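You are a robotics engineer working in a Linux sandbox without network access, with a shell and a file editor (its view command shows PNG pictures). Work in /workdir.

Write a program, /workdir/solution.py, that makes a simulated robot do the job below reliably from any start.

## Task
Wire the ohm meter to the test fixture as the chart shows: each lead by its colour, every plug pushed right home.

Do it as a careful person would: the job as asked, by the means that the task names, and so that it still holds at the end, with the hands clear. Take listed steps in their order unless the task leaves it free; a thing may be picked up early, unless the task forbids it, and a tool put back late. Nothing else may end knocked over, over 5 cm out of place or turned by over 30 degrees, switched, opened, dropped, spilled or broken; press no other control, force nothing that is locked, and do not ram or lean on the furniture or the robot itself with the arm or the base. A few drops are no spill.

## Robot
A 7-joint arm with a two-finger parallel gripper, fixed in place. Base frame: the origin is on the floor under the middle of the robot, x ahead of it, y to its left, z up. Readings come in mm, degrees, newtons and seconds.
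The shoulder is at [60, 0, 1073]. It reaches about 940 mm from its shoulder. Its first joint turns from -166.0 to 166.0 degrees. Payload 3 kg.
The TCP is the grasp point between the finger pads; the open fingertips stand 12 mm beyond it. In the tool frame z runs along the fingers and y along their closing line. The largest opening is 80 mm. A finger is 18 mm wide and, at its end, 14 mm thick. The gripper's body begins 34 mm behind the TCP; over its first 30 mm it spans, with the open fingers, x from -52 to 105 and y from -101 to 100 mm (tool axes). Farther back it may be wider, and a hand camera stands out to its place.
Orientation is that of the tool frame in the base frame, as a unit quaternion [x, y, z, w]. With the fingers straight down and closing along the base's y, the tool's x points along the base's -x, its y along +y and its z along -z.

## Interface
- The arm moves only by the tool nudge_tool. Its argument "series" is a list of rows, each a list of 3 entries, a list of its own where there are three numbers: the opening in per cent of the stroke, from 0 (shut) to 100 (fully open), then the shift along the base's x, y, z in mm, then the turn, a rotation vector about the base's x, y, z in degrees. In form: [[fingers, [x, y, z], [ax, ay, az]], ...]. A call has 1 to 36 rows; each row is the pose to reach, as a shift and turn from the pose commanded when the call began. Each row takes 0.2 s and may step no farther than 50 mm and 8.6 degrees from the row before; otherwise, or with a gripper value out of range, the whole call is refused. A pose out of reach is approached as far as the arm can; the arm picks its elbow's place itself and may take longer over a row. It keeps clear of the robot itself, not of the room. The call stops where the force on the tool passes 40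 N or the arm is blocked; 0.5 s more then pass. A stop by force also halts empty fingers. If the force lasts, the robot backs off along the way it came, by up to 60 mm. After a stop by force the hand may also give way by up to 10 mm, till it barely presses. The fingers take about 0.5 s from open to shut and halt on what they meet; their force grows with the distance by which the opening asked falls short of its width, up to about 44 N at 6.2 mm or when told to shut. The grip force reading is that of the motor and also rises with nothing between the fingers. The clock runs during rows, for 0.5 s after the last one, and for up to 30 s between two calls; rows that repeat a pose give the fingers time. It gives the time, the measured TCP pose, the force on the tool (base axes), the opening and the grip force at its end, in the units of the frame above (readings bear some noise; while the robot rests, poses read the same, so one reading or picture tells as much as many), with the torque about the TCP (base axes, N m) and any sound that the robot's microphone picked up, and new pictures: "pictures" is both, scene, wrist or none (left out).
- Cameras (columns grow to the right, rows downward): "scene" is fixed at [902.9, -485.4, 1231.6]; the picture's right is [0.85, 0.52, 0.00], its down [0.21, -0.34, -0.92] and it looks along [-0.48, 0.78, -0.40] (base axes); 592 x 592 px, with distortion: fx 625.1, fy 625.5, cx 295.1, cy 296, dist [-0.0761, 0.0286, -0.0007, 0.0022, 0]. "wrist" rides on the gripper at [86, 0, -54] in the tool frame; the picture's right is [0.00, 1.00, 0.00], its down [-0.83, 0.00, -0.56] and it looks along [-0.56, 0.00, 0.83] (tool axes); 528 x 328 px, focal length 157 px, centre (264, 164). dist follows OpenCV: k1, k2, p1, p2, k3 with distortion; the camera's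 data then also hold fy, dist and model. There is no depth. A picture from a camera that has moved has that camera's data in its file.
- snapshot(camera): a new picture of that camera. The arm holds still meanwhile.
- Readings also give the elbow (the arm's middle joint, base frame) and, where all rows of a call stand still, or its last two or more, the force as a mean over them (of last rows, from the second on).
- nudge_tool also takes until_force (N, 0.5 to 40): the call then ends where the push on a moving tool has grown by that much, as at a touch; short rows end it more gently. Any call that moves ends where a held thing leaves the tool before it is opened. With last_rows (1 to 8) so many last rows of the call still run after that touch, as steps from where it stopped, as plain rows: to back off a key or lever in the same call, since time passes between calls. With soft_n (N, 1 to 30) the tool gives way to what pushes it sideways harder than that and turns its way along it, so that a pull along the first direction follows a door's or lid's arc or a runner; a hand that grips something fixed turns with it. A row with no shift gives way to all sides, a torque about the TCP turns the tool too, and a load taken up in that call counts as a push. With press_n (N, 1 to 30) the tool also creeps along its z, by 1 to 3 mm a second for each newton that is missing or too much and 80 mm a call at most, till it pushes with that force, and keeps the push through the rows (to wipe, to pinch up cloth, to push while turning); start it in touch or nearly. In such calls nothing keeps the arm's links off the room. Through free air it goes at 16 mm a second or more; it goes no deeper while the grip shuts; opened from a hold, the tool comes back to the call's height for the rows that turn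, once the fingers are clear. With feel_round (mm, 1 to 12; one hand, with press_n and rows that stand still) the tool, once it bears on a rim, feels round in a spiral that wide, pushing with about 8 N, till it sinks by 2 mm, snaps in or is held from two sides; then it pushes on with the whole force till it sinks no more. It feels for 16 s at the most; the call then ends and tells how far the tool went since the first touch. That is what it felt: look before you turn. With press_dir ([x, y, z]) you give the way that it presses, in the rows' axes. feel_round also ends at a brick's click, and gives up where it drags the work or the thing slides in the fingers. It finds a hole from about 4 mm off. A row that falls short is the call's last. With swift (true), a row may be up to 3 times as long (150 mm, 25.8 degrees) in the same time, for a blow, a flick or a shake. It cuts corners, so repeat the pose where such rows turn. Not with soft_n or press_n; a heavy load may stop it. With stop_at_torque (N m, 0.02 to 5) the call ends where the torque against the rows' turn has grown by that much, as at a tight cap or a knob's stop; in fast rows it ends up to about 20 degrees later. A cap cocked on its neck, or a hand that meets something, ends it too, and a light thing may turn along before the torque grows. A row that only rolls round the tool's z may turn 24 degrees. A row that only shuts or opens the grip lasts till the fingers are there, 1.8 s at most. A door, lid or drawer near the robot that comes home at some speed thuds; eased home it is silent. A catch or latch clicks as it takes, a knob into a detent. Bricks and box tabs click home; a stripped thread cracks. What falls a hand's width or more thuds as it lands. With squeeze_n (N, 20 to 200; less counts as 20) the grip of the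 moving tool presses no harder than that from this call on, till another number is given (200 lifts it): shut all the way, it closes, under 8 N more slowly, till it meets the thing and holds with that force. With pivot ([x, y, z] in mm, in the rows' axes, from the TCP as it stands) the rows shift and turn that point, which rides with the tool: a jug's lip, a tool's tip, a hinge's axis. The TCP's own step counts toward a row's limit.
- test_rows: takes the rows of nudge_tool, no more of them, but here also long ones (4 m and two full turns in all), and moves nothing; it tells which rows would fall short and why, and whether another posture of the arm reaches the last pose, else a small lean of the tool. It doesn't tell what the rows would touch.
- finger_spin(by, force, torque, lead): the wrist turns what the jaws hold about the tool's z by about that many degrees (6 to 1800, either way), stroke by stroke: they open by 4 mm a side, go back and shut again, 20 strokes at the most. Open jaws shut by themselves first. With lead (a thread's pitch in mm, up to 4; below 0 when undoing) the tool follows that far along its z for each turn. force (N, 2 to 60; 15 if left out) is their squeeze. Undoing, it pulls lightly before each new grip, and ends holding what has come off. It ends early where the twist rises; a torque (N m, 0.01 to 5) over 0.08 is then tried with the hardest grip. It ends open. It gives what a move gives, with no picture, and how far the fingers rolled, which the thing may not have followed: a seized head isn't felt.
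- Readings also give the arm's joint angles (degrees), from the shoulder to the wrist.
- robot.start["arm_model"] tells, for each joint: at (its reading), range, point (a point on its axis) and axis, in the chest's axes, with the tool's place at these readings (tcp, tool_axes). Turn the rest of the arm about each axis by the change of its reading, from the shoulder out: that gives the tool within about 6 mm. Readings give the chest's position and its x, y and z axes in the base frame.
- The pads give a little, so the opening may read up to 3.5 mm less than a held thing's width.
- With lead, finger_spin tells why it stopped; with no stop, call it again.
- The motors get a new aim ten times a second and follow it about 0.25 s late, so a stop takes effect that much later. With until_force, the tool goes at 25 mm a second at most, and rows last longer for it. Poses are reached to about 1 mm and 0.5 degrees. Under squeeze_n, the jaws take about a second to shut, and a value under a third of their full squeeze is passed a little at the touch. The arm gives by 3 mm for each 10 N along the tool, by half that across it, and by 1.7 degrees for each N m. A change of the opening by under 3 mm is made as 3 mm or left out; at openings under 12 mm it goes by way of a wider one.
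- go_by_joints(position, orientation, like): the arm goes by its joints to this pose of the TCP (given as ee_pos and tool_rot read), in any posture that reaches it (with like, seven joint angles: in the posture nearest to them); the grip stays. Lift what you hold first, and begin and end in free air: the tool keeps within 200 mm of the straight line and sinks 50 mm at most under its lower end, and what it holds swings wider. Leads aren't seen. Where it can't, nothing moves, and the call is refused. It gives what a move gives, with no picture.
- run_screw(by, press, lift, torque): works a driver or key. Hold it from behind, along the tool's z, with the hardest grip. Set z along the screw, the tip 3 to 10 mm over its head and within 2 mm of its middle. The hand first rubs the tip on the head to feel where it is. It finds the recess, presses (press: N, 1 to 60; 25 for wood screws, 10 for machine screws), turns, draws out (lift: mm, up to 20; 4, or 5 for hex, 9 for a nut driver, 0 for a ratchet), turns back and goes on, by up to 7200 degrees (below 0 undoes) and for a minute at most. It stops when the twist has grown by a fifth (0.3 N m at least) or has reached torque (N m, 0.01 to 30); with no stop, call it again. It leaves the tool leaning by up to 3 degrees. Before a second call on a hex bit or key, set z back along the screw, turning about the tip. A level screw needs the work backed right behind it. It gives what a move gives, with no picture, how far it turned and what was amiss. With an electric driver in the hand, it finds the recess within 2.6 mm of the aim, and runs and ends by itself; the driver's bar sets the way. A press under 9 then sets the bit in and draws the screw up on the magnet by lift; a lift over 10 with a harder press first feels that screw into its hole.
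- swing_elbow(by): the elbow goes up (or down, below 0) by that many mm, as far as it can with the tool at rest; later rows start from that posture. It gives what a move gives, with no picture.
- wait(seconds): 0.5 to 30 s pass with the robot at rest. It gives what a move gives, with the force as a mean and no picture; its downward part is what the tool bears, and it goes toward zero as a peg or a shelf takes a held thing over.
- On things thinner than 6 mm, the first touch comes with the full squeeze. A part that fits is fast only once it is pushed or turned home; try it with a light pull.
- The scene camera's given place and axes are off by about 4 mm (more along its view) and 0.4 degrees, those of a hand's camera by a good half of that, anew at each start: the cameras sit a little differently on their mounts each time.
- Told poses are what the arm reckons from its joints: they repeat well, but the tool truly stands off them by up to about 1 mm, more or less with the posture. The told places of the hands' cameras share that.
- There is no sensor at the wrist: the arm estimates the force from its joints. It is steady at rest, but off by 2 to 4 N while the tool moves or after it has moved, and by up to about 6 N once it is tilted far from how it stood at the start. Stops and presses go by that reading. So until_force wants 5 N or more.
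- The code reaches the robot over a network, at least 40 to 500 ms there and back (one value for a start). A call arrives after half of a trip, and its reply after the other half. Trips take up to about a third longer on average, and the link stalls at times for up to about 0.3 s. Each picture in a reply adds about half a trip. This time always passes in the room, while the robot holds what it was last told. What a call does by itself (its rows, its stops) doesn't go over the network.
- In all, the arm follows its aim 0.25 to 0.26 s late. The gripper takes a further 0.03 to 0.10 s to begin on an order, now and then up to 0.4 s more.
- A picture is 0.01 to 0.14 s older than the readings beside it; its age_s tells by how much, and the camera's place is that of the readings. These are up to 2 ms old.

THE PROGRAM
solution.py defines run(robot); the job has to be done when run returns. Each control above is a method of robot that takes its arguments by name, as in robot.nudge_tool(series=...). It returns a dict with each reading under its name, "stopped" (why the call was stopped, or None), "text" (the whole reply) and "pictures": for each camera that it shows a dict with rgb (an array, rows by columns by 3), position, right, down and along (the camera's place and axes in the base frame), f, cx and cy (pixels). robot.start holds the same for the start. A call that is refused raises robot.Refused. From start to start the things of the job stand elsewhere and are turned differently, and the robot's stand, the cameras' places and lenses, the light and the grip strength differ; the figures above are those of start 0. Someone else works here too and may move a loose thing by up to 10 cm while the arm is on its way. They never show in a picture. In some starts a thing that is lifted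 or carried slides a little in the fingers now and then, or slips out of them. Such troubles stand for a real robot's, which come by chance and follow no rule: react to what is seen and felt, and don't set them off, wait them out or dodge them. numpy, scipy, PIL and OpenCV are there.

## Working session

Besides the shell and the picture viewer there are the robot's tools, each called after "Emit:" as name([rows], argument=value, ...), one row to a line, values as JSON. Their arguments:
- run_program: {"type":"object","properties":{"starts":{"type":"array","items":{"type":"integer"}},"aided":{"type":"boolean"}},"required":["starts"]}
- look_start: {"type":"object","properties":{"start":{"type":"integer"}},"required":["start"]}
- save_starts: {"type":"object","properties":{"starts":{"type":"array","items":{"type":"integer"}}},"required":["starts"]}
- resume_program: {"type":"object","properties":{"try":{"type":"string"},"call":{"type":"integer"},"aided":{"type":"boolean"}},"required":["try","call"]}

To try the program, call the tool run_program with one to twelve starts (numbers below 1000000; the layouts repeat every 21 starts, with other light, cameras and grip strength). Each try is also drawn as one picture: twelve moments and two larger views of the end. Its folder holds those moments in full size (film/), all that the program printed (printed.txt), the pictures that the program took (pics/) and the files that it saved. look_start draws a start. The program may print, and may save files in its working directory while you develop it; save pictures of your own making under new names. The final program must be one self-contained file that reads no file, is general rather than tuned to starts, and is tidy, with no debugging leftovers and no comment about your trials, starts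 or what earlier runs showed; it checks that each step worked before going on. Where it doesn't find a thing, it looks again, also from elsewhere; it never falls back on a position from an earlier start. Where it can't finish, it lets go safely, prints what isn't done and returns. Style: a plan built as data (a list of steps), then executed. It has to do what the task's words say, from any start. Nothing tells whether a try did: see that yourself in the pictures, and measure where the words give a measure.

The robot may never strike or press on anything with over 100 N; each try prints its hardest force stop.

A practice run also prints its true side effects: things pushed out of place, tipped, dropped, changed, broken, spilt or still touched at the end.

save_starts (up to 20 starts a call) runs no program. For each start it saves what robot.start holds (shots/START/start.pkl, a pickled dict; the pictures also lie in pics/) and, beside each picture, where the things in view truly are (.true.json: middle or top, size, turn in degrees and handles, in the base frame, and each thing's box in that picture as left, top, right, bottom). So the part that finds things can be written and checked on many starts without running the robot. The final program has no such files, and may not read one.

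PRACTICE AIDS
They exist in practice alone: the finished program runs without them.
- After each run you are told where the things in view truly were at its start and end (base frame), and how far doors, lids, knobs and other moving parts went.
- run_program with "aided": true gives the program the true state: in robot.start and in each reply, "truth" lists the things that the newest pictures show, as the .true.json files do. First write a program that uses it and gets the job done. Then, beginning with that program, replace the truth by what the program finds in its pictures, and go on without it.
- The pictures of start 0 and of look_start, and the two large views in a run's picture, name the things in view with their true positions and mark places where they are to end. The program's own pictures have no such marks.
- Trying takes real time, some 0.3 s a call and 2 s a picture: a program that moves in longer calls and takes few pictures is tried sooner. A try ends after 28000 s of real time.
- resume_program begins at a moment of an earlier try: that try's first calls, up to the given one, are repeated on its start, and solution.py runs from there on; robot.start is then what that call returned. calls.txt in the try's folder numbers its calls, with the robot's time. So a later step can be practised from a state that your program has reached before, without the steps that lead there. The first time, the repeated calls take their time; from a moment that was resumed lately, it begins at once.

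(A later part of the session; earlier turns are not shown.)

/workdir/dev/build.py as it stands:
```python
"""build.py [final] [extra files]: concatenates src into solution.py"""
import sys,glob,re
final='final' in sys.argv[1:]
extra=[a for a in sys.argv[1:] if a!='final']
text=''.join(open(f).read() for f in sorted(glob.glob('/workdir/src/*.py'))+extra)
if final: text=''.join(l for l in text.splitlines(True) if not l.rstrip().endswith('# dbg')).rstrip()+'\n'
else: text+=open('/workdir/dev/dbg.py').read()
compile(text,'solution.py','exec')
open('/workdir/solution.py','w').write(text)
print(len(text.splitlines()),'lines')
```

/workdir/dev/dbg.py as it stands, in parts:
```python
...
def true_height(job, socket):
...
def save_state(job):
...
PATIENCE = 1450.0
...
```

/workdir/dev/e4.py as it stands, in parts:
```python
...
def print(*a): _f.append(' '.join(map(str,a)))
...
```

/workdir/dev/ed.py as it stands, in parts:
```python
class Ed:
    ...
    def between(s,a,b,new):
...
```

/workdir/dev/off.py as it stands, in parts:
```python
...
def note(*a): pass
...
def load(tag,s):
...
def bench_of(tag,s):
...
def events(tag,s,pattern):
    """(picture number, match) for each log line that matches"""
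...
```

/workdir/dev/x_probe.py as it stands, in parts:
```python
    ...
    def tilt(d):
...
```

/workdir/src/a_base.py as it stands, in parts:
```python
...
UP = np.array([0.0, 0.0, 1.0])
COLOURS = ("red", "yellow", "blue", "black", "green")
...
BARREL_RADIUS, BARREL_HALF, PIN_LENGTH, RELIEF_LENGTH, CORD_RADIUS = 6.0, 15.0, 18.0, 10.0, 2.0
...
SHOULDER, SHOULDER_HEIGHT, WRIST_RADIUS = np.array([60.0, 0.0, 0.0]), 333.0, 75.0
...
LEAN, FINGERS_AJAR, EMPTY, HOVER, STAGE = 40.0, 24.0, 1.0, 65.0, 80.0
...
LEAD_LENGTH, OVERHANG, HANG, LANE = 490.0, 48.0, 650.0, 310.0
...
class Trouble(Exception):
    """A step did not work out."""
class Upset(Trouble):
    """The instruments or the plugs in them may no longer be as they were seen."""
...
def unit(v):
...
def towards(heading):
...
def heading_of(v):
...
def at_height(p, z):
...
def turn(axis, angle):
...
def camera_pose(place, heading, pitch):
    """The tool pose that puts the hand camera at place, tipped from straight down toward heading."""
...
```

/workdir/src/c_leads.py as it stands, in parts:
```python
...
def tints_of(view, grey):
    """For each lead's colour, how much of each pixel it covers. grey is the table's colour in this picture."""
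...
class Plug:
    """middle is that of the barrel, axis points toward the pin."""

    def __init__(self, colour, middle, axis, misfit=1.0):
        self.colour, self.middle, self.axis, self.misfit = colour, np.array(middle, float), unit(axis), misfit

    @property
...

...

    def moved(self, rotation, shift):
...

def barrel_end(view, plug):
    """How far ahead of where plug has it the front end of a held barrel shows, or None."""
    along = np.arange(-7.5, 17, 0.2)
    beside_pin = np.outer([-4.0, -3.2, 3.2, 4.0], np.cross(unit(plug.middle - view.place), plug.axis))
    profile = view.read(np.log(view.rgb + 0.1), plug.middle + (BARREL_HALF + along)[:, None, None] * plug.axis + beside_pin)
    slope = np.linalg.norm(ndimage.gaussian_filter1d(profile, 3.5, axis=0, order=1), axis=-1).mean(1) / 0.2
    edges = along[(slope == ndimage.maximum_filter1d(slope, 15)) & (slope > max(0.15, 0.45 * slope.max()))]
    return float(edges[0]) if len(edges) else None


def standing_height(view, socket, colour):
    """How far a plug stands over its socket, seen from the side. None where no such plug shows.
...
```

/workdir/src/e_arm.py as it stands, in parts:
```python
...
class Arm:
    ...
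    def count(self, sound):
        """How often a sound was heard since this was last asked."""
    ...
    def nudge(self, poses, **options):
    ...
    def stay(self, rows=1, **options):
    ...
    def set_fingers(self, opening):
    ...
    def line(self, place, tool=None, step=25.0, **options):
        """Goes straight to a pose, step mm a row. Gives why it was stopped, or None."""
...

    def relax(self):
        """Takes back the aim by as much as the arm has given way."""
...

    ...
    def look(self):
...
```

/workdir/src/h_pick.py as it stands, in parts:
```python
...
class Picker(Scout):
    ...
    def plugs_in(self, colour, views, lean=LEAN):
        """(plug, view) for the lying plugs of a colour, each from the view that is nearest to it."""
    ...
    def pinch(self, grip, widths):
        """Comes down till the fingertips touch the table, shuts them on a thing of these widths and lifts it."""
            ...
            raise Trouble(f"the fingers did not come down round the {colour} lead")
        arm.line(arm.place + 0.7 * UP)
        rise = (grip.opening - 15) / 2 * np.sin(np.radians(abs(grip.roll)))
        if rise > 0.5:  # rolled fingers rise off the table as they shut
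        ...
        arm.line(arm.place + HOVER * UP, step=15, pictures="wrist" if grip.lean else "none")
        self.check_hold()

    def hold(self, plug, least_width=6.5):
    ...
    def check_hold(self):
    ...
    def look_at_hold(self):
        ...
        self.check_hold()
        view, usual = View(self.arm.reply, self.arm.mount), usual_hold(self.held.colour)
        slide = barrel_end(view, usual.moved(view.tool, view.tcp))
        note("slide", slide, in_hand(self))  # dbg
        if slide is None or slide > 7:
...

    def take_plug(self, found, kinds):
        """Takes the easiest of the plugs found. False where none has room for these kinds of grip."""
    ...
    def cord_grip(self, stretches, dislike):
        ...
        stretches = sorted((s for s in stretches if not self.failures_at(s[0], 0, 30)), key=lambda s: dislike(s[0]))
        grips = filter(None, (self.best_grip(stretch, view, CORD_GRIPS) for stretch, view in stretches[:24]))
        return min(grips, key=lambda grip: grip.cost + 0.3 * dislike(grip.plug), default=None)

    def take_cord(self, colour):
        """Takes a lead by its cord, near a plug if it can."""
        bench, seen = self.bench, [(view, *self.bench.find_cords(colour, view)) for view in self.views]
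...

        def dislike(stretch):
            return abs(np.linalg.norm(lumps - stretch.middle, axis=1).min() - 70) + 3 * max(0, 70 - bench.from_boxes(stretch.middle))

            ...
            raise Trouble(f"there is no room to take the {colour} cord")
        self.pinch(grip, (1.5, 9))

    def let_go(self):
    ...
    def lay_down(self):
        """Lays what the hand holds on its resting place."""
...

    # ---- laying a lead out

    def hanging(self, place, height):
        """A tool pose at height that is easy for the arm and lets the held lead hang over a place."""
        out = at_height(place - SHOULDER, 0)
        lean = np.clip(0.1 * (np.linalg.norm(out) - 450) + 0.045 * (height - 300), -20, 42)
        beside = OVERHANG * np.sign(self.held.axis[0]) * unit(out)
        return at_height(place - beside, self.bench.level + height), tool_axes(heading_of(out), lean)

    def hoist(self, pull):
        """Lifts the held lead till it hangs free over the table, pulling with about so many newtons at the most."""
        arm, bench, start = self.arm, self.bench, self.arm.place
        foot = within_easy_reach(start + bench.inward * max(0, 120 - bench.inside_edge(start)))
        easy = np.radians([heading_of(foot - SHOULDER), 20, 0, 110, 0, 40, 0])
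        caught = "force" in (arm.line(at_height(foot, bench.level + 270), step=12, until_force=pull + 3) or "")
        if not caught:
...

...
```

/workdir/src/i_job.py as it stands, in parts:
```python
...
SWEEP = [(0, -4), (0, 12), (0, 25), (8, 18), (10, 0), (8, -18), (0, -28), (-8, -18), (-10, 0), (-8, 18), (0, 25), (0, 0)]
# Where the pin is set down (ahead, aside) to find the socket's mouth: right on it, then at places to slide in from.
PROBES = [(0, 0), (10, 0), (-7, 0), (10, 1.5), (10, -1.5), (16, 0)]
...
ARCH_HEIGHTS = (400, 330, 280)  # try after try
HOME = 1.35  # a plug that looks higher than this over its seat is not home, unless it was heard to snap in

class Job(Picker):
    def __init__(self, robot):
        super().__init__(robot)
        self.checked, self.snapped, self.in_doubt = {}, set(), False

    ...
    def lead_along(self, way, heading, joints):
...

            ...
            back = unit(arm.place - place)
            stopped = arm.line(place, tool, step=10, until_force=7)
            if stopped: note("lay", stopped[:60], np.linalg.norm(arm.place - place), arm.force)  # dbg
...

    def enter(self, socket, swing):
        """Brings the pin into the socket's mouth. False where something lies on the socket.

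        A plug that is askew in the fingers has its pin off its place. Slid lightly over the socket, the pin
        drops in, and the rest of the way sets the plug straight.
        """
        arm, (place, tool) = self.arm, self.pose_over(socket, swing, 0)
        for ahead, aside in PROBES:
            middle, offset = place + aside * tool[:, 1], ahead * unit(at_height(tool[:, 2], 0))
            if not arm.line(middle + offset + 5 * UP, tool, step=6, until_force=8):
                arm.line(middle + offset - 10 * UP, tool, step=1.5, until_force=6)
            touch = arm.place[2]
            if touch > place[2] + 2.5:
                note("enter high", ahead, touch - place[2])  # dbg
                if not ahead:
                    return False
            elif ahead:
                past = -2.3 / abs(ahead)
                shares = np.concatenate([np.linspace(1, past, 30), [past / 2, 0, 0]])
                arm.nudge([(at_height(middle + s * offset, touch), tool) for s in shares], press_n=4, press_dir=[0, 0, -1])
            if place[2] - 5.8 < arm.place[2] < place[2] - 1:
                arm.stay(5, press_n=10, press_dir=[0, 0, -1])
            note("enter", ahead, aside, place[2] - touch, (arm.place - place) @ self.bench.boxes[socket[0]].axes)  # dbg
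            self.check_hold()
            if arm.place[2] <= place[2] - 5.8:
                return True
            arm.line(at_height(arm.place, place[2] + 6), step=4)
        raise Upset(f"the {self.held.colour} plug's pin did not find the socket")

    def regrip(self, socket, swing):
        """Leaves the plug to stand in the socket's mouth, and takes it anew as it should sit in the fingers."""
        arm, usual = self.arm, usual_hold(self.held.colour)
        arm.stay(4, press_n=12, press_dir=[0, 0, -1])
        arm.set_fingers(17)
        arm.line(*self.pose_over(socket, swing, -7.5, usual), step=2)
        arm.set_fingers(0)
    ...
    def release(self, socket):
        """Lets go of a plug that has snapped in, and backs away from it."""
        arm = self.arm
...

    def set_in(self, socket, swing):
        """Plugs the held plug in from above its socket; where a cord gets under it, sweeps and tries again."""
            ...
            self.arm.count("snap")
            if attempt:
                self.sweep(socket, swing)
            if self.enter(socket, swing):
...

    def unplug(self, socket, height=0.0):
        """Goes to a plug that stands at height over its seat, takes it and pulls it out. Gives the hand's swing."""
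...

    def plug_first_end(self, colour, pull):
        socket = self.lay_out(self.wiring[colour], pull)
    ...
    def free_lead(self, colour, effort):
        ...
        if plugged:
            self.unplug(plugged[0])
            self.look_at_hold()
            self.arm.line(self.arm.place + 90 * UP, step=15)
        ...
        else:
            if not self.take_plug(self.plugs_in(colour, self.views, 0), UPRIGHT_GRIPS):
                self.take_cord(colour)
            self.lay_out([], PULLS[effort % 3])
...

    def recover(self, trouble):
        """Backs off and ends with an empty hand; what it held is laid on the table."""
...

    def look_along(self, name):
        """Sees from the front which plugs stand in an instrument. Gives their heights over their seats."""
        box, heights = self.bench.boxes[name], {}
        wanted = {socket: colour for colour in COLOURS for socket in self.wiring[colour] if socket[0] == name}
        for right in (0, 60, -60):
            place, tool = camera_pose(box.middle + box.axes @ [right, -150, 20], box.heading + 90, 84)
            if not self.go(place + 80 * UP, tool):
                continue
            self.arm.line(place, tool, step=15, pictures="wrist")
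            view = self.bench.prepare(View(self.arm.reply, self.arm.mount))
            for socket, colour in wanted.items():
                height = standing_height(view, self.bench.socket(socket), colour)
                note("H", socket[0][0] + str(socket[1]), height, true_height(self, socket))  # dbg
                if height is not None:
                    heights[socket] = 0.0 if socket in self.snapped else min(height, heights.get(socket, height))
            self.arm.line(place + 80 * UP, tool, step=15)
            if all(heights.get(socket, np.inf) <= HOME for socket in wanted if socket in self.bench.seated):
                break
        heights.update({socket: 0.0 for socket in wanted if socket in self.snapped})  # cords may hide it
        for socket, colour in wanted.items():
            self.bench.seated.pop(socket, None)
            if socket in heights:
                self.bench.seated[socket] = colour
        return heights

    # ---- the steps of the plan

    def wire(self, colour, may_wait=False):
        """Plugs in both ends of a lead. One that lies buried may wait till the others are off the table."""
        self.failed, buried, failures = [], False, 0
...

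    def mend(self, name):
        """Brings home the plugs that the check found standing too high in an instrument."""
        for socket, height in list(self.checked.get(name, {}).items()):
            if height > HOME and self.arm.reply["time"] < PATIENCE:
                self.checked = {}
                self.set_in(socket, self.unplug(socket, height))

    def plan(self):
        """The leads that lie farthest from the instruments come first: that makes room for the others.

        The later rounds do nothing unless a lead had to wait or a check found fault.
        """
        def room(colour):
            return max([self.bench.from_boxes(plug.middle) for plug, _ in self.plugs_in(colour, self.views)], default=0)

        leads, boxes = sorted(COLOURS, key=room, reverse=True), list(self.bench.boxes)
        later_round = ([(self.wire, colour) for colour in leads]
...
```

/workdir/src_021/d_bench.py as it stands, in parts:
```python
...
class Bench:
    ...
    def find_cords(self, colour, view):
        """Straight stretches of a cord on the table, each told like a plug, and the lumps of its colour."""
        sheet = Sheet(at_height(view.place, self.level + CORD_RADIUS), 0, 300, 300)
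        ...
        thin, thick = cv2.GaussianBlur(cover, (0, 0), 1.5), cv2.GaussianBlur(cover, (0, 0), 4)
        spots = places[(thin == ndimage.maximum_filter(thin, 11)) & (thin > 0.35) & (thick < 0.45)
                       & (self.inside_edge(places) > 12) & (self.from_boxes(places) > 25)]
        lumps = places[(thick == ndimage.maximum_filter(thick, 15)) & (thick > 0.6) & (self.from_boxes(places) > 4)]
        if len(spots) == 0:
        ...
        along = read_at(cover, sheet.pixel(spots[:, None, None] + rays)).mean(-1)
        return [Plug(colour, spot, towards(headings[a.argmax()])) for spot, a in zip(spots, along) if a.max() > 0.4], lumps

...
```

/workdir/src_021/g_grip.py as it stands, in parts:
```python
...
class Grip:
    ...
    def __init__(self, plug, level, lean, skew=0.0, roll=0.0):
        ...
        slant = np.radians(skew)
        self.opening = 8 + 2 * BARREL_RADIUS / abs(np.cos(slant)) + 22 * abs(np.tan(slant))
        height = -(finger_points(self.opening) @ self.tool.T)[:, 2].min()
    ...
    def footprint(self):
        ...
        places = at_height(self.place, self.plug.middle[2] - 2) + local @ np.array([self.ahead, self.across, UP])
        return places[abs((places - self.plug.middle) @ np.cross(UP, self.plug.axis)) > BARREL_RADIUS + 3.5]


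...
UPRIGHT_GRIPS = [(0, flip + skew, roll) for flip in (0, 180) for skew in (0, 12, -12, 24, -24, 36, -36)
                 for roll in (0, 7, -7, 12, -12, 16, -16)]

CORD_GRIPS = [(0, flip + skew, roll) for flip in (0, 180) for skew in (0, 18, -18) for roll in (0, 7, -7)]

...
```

View /workdir/view/a.png

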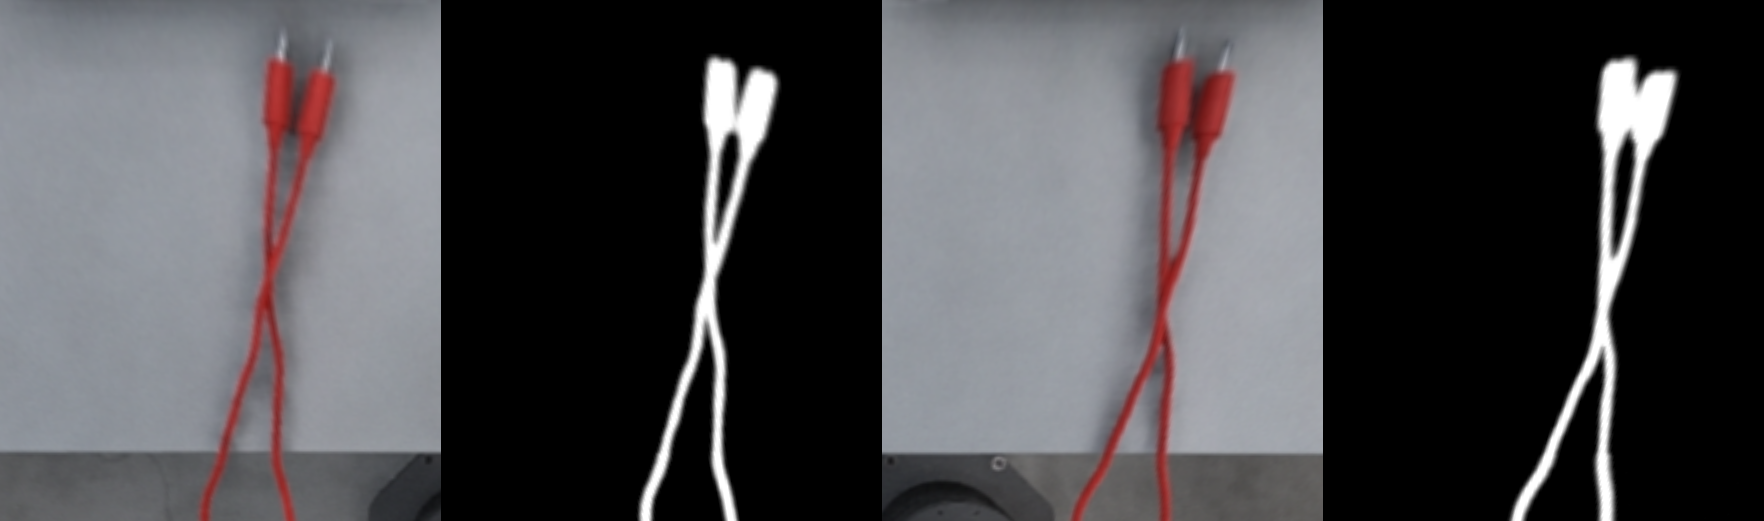

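```bash
cd /workdir && cat > dev/t_hold.py <<'EOF'
exec(open('/workdir/dev/off.py').read())
import re
R=[]
for tag in ('021','025'):
  for d in sorted(glob.glob(f'/workdir/runs/{tag}_start*')):
    s=d.split('start')[1]; log=load(tag,s); b=bench_of(tag,s)
    for n,m in events(tag,s,r'(== (\w+))|slide (\S+) T\(ax(\S+) tilt(\S+)\)'):
        if m[1]: colour=m[2]; continue
        if m[3]=='None' or colour=='check': continue
        v=View(log[n],b.mount); p=usual_hold(colour).moved(v.tool,v.tcp); sl=float(m[3])
        side=np.cross(unit(p.middle-v.place),p.axis)
        P=p.middle+(BARREL_HALF+sl+np.arange(-4.5,-1.4,0.5))[:,None,None]*p.axis+np.outer([-3,0,3],side)
        t=v.read(tints_of(v,b.grey)[colour],P).mean()
        R.append((t,colour,tag,s,n,sl,m[4],m[5]))
R.sort()
for r in R[:22]: print('%.2f'%r[0],*r[1:])
print([('%.2f'%r[0],*r[1:]) for r in R if abs(int(r[7]))>20],len(R))
EOF
python3 dev/t_hold.py
```

```text
0.00 blue 021 3 43 -2.1 -10 3
0.00 yellow 025 32 57 -0.5 -11 63
0.50 blue 021 6 43 -5.5 -11 4
0.71 blue 021 6 34 -1.1 -5 2
0.71 blue 021 6 51 -6.7 -10 10
0.84 green 021 4 79 -1.5 -2 2
0.86 green 021 7 64 -0.1 -1 9
0.89 blue 021 6 44 -4.5 -6 3
0.89 green 025 27 70 0.3 -1 4
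0.90 green 021 15 63 1.3 1 7
0.90 black 025 23 39 -1.7 -2 14
0.91 green 025 33 60 0.9 -0 1
0.93 green 025 41 67 0.3 1 7
0.93 yellow 025 32 52 2.1 2 4
0.94 blue 025 41 19 -0.3 1 8
0.94 blue 021 15 25 1.1 0 11
0.95 blue 021 6 42 0.5 -1 4
0.95 yellow 021 3 58 -0.5 -0 6
0.95 blue 021 6 23 -0.9 -3 4
0.96 blue 025 23 15 1.1 1 7
0.96 blue 025 31 15 0.1 1 10
0.96 blue 021 3 15 -0.9 -1 7
[('0.00', 'yellow', '025', '32', 57, -0.5, '-11', '63'), ('0.98', 'blue', '021', '6', 25, -5.3, '-7', '74')] 513
```

```bash
cd /workdir && cp -r src src_025 && cat > /tmp/p3.py <<'EOF'
import sys
sys.path.insert(0,'/workdir/dev'); from ed import Ed
with Ed('c_leads.py') as e:
    e.rep('''    return float(edges[0]) if len(edges) else None
''', '''    if len(edges) == 0:
        return None
    behind = (along > edges[0] - 4.5) & (along < edges[0] - 1.5)
    return float(edges[0]) if view.read(view.tints[plug.colour], places[behind]).mean() > 0.5 else None
''')
    e.rep('''    along = np.arange(-7.5, 17, 0.2)
''', '''    along = np.arange(-12, 17, 0.2)
''')
    e.rep('''    profile = view.read(np.log(view.rgb + 0.1), plug.middle + (BARREL_HALF + along)[:, None, None] * plug.axis + beside_pin)
    slope = np.linalg.norm(ndimage.gaussian_filter1d(profile, 3.5, axis=0, order=1), axis=-1).mean(1) / 0.2
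''', '''    places = plug.middle + (BARREL_HALF + along)[:, None, None] * plug.axis + beside_pin
    profile = ndimage.gaussian_filter1d(view.read(np.log(view.rgb + 0.1), places), 3.5, axis=0, order=1)
    slope = np.linalg.norm(profile, axis=-1).mean(1) / 0.2 * (along > -7.5)
''')
with Ed('d_bench.py') as e:
    e.rep("(thin > 0.35) & (thick < 0.45)", "(thin > 0.35) & (thick < 0.64)")
    e.rep("& (thick > 0.6) &", "& (thick > 0.7) &")
with Ed('e_arm.py') as e:
    e.rep('''    def relax(self):''', '''    def pull(self, place, tool, force):
        """Goes straight unless a cord holds the hand back. The force reading jumps as the motors set off, so only a
        second stop counts."""
        return self.line(place, tool, 12, until_force=force) and self.line(place, tool, 12, until_force=force)

    def relax(self):''')
with Ed('g_grip.py') as e:
    e.rep('''        return places[abs((places - self.plug.middle) @ np.cross(UP, self.plug.axis)) > BARREL_RADIUS + 3.5]
''', '''        return places[abs((places - self.plug.middle) @ np.cross(UP, self.plug.axis)) > self.plug.radius + 3.5]
''')
    e.rep("self.opening = 8 + 2 * BARREL_RADIUS / abs(np.cos(slant))", "self.opening = 8 + 2 * max(plug.radius, 4) / abs(np.cos(slant))")
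    e.rep("CORD_GRIPS = [(0, flip + skew, roll) for flip in (0, 180) for skew in (0, 18, -18) for roll in (0, 7, -7)]",
          "CORD_GRIPS = [(0, flip + skew, 0) for flip in (0, 180) for skew in (0, 12, -12, 24, -24)]")
    e.rep("""                 for roll in (0, 7, -7, 12, -12, 16, -16)]

CORD""", """                 for roll in (0, 7, -7, 12, -12, 16, -16)]
CORD""")
with Ed('c_leads.py') as e:
    e.rep('''    """middle is that of the barrel, axis points toward the pin."""

''', '''    """middle is that of the barrel, axis points toward the pin."""

    radius = BARREL_RADIUS

''')
    e.rep('''def barrel_end(view, plug):''', '''class Stretch(Plug):
    """A straight piece of a cord."""

    radius = CORD_RADIUS


def barrel_end(view, plug):''')
with Ed('d_bench.py') as e:
    e.rep('"""Straight stretches of a cord on the table, each told like a plug, and the lumps of its colour."""', '"""Straight stretches of a cord on the table, and the lumps of its colour."""')
    e.rep("return [Plug(colour, spot, towards(headings[a.argmax()]))", "return [Stretch(colour, spot, towards(headings[a.argmax()]))")
with Ed('h_pick.py') as e:
    e.rep('''        arm.line(arm.place + 0.7 * UP)
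''', '''        if not isinstance(grip.plug, Stretch):
            arm.line(arm.place + 0.7 * UP)
''')
    e.rep('''        view, usual = View(self.arm.reply, self.arm.mount), usual_hold(self.held.colour)
''', '''        view, usual = View(self.arm.reply, self.arm.mount), usual_hold(self.held.colour)
        view.tints = tints_of(view, self.bench.grey)
''')
    e.rep('''"""Takes a lead by its cord, near a plug if it can."""''', '''"""Takes a lead by its cord, well off its middle if it can."""''')
    e.rep("return abs(np.linalg.norm(lumps - stretch.middle, axis=1).min() - 70) + 3 * max(0, 70 - bench.from_boxes(stretch.middle))",
          "return 0.5 * abs(np.linalg.norm(lumps - stretch.middle, axis=1).min() - 90) + 3 * max(0, 70 - bench.from_boxes(stretch.middle))")
    e.rep("for stretch, view in stretches[:24]))", "for stretch, view in stretches[:60]))")
    e.rep("self.pinch(grip, (1.5, 9))", "self.pinch(grip, (1.5, 10))")
    e.rep('''    # ---- laying a lead out

''', '''    # ---- laying a lead out

    def drag_out(self):
        """Drags a lead that is held by its cord up and down the table, so that its ends trail out straight and apart."""
        arm, bench = self.arm, self.bench
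        side = 1 if bench.right_of(arm.place) > 0 else -1
        for right, height in ((bench.right_of(arm.place), 110), (300 * side, 110), (0, 110), (-300 * side, 110), (-390 * side, 30)):
            place = bench.spot(right, 0, height)
            place = within_easy_reach(place + (110 - bench.inside_edge(place)) * bench.inward)
            tool = turn(UP, heading_of(place - SHOULDER) - heading_of(arm.place - SHOULDER)) @ arm.tool
            if arm.line(place, tool, step=14) or arm.width < EMPTY:
                break
        arm.line(at_height(arm.place, bench.level + 30), step=10, until_force=10)

''')
    e.between("        caught = \"force\" in (arm.line(at_height(foot", "        self.check_hold()\n        if caught:", '''        caught = "force" in (arm.pull(at_height(foot, bench.level + 270), arm.tool, pull) or "")
        if not caught:
            if not self.go(*self.hanging(foot, 270), near=easy):
                raise Trouble(f"there is no way to lift the {self.held.colour} lead")
            caught = arm.pull(*self.hanging(foot, HANG), pull)
''')
with Ed('i_job.py') as e:
    e.between("# Where the pin is set down", "PULLS =", '''# Where the pin is set down (ahead, aside) to find the socket's mouth, the likeliest place first.
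TAPS = sorted(((2.2 * (i + j % 2 / 2), 1.7 * j) for i in range(-4, 6) for j in range(-2, 3)),
              key=lambda tap: abs(tap[0] - 0.5) + 4 * abs(tap[1]))[:26]
''')
    e.rep("HOME = 1.35  # a plug that looks higher than this over its seat is not home, unless it was heard to snap in",
          "HOME = 1.6  # a plug that looks higher than this over its seat is not home")
    e.rep("self.checked, self.snapped, self.in_doubt = {}, set(), False", "self.checked, self.snapped, self.mended, self.in_doubt = {}, set(), [], False")
    e.rep("stopped = arm.line(place, tool, step=10, until_force=7)", "stopped = arm.pull(place, tool, 7)")
    e.between("    def enter(self", "    def regrip(self", '''    def enter(self, socket, swing):
        """Brings the pin into the socket's mouth. False where something lies on the socket.

        A plug that is askew in the fingers has its pin off its place, so the hand taps about for the mouth.
        With the pin in it, the way back over the socket sets the plug straight.
        """
        arm, (place, tool) = self.arm, self.pose_over(socket, swing, 0)
        forward, touches = unit(at_height(tool[:, 2], 0)), []
        if arm.line(place + 5 * UP, tool, step=6, until_force=8):
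            arm.line(place + 5 * UP, tool, step=2, until_force=8)
        for ahead, aside in TAPS:
            middle, top = place + aside * tool[:, 1], max(touches, default=place[2])
            spot = at_height(middle + ahead * forward, top)
            if touches:
                arm.nudge([(at_height(p, top + 3.5), tool) for p in (arm.place, arm.place, spot)])
            arm.line(spot - 9 * UP, tool, step=1.1, until_force=6)
            touches.append(arm.place[2])
            self.check_hold()
            if arm.place[2] > place[2] + 2.8:
                note("enter high", ahead, aside, arm.place[2] - place[2])  # dbg
                return False
            if top - 3 < arm.place[2] < top - 1:
                arm.stay(4, press_n=9, press_dir=[0, 0, -1])
            note("enter", ahead, aside, place[2] - touches[-1], (arm.place - place) @ self.bench.boxes[socket[0]].axes)  # dbg
            if arm.place[2] < top - 3:
                if ahead:
                    arm.line(at_height(middle, arm.place[2]), tool, step=0.8)
                if arm.place[2] > top - 6:
                    arm.stay(6, press_n=11, press_dir=[0, 0, -1])
                    note("  in", top - arm.place[2])  # dbg
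                if arm.place[2] < top - 5:
                    return True
        raise Upset(f"the {self.held.colour} plug's pin did not find the socket")

''')
    e.rep('''        """Lets go of a plug that has snapped in, and backs away from it."""''', '''        """Lets go of a plug that was pushed home, and backs away from it."""''')
    e.between("    def unplug(self", "    def plug_first_end(", '''    def take_standing(self, socket, height=0.0):
        """Goes to a plug that stands at height over its seat and takes hold of it. Gives the hand's swing."""
        arm, held = self.arm, usual_hold(self.bench.seated[socket])
        for swing, joints in self.approaches(socket, held):
            place, tool = self.pose_over(socket, swing, height - PIN_LENGTH, held)
            if self.go(place - 60 * tool[:, 2] + 70 * UP, tool, near=joints):
                arm.opening = 21
                if any(arm.line(place - back * tool[:, 2], tool, step=8, until_force=12) for back in (60, 0)):
                    raise Trouble(f"the way to the {held.colour} plug in the {socket[0]} is blocked")
                arm.set_fingers(0)
                if not 9 < arm.width < 13:
                    raise Upset(f"the fingers did not get the {held.colour} plug in the {socket[0]} squarely")
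                self.hold(held)
                in_front = self.bench.spot(self.bench.right_of(place), 160, BARREL_RADIUS)
                self.rest = Grip(Plug(held.colour, in_front, -self.bench.inward), self.bench.level, LEAN)
                return swing
        raise Trouble(f"there is no way to the {held.colour} plug in the {socket[0]}")

''')
    e.rep('''            self.unplug(plugged[0])
''', '''            self.pull_out(plugged[0], self.take_standing(plugged[0]))
''')
    e.between('''        else:
            if not self.take_plug(self.plugs_in(colour, self.views, 0), UPRIGHT_GRIPS):''', "    def recover(self", '''        elif self.take_plug(self.plugs_in(colour, self.views, 0), UPRIGHT_GRIPS):
            self.lay_out([], PULLS[effort % 3])
            self.lay_down()
            self.let_go()
        else:
            self.take_cord(colour)
            self.drag_out()
            self.let_go()

''')
    e.between("    def look_along(self", "    # ---- the steps of the plan", '''    def look_along(self, name):
        """Sees from the front which plugs stand in an instrument. Gives their heights over their seats."""
        box, heights = self.bench.boxes[name], {}
        wanted = {socket: colour for colour in COLOURS for socket in self.wiring[colour] if socket[0] == name}
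        for right in (0, 60, -60):
            place, tool = camera_pose(box.middle + box.axes @ [right, -150, 20], box.heading + 90, 84)
            if not self.go(place + 80 * UP, tool):
                continue
            self.arm.line(place, tool, step=15)
            view = self.bench.prepare(self.arm.look())
            seen = {socket: standing_height(view, self.bench.socket(socket), colour) for socket, colour in wanted.items()}
            measured = [height for height in seen.values() if height]
            usual = np.clip(np.median(measured), -1.5, 1.5) if len(measured) > 2 else 0.0
            note("H", name[0], " ".join("%s/%s" % (seen[s] and round(seen[s], 1), true_height(self, s)) for s in sorted(seen)))  # dbg
            for socket, height in seen.items():
                if height is not None:
                    heights[socket] = min(height and height - usual, heights.get(socket, np.inf))
            self.arm.line(place + 80 * UP, tool, step=15)
            if all(heights.get(socket, np.inf) <= HOME for socket in wanted if socket in self.bench.seated):
                break
        for socket, colour in wanted.items():
            self.bench.seated.pop(socket, None)
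            if socket in self.snapped:
                heights[socket] = min(heights.get(socket, 0.0), 4.0)  # cords may hide it
            if socket in heights:
                self.bench.seated[socket] = colour
        return heights

''')
    e.between("    def mend(self", "    def plan(self", '''    def mend(self, name):
        """Pushes home the plugs that the check found standing too high. Where that was tried, sets them in anew."""
        for socket, height in list(self.checked.get(name, {}).items()):
            if height > HOME and self.arm.reply["time"] < PATIENCE:
                note("== mend", SPY.calls, socket, height); save_state(self)  # dbg
                self.checked = {}
                self.mended.append(socket)
                swing = self.take_standing(socket, height)
                if self.mended.count(socket) % 2:
                    self.push(socket, swing)
                    self.release(socket)
                else:
                    self.pull_out(socket, swing)
                    self.set_in(socket, swing, sweep=True)

''')
    e.rep("    def set_in(self, socket, swing):", "    def set_in(self, socket, swing, sweep=False):")
    e.rep("            if attempt:\n                self.sweep(socket, swing)", "            if attempt or sweep:\n                self.sweep(socket, swing)")
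EOF
python3 /tmp/p3.py && python3 dev/t_cord.py && python3 - <<'EOF'
exec(open('/workdir/dev/off.py').read())
print([(round(a,1),round(b,1)) for a,b in TAPS])
import re
bad=0;N=0
for tag in ('021','025'):
  for d in sorted(glob.glob(f'/workdir/runs/{tag}_start*')):
    s=d.split('start')[1]; log=load(tag,s); b=bench_of(tag,s)
    for n,m in events(tag,s,r'(== (\w+))|slide (\S+) T\(ax(\S+) tilt(\S+)\)'):
        if m[1]: colour=m[2]; continue
        if colour=='check': continue
        v=View(log[n],b.mount); v.tints=tints_of(v,b.grey); r=barrel_end(v,usual_hold(colour).moved(v.tool,v.tcp)); N+=1
        if (r is None)!=(m[3]=='None') or (r is not None and abs(r-float(m[3]))>0.5): print(tag,s,n,colour,m[3],r,m[4],m[5])
print(N)
EOF
```

```text
30 0 0
30 8 4
    u-101 d204 e30 h0 r405 cl103 room96 ((0, 180, 0), 47)
    u-102 d178 e55 h15 r429 cl125 room72 ((0, 168, 0), 52)
    u-92 d100 e133 h-15 r501 cl128 room3 None
30 7 3
    u-99 d212 e21 h-7 r397 cl109 room103 ((0, 180, 0), 47)
    u-107 d188 e45 h-30 r421 cl138 room89 ((0, 204, 0), 62)
    u-85 d107 e126 h-7 r492 cl114 room9 ((0, 180, 0), 48)
32 4 3
    u-239 d193 e41 h127 r453 cl45 room109 ((0, 0, 0), 22)
    u-269 d216 e22 h127 r452 cl10 room140 ((0, 0, 0), 8)
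32 14 3
    u-230 d219 e16 h-15 r426 cl1 room112 ((0, 180, 0), 4)
    u-157 d118 e117 h-45 r488 cl84 room30 ((0, 0, 0), 37)
    u-239 d193 e42 h127 r453 cl106 room108 ((0, 0, 0), 47)
    u-182 d131 e103 h-45 r484 cl51 room43 ((0, 180, 0), 20)
    u-267 d214 e23 h127 r453 cl1 room138 ((0, 180, 0), 4)
32 0 0
[(0.0, 0.0), (2.2, 0.0), (-2.2, 0.0), (4.4, 0.0), (-4.4, 0.0), (6.6, 0.0), (-6.6, 0.0), (1.1, -1.7), (1.1, 1.7), (8.8, 0.0), (-1.1, -1.7), (-1.1, 1.7), (-8.8, 0.0), (3.3, -1.7), (3.3, 1.7), (11.0, 0.0), (-3.3, -1.7), (-3.3, 1.7), (5.5, -1.7), (5.5, 1.7), (-5.5, -1.7), (-5.5, 1.7), (7.7, -1.7), (7.7, 1.7), (0.0, -3.4), (0.0, 3.4)]
021 14 59 red -6.70 -7.400000000000016 -8 1
021 3 43 blue -2.10 -7.400000000000016 -10 3
021 6 43 blue -5.50 None -11 4
021 6 51 blue -6.70 -7.200000000000017 -10 10
025 30 36 black -6.50 -7.400000000000016 -7 1
025 32 57 yellow -0.50 None -11 63
515
```

```bash
cd /workdir && ls && wc -l src/*.py dev/dbg.py && python3 dev/build.py && ls -la solution.py
```

```text
dev
pics
runs
shots
solution.py
src
src_010
src_012
src_013
src_014
src_018
src_021
src_025
start0
view
  174 src/a_base.py
  240 src/b_view.py
  176 src/c_leads.py
  175 src/d_bench.py
   51 src/d_chart.py
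  124 src/e_arm.py
  131 src/f_look.py
   54 src/g_grip.py
  279 src/h_pick.py
  388 src/i_job.py
   66 dev/dbg.py
 1858 total
1858 lines
-rw-r--r-- 1 agent agent 97738 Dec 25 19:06 solution.py
```

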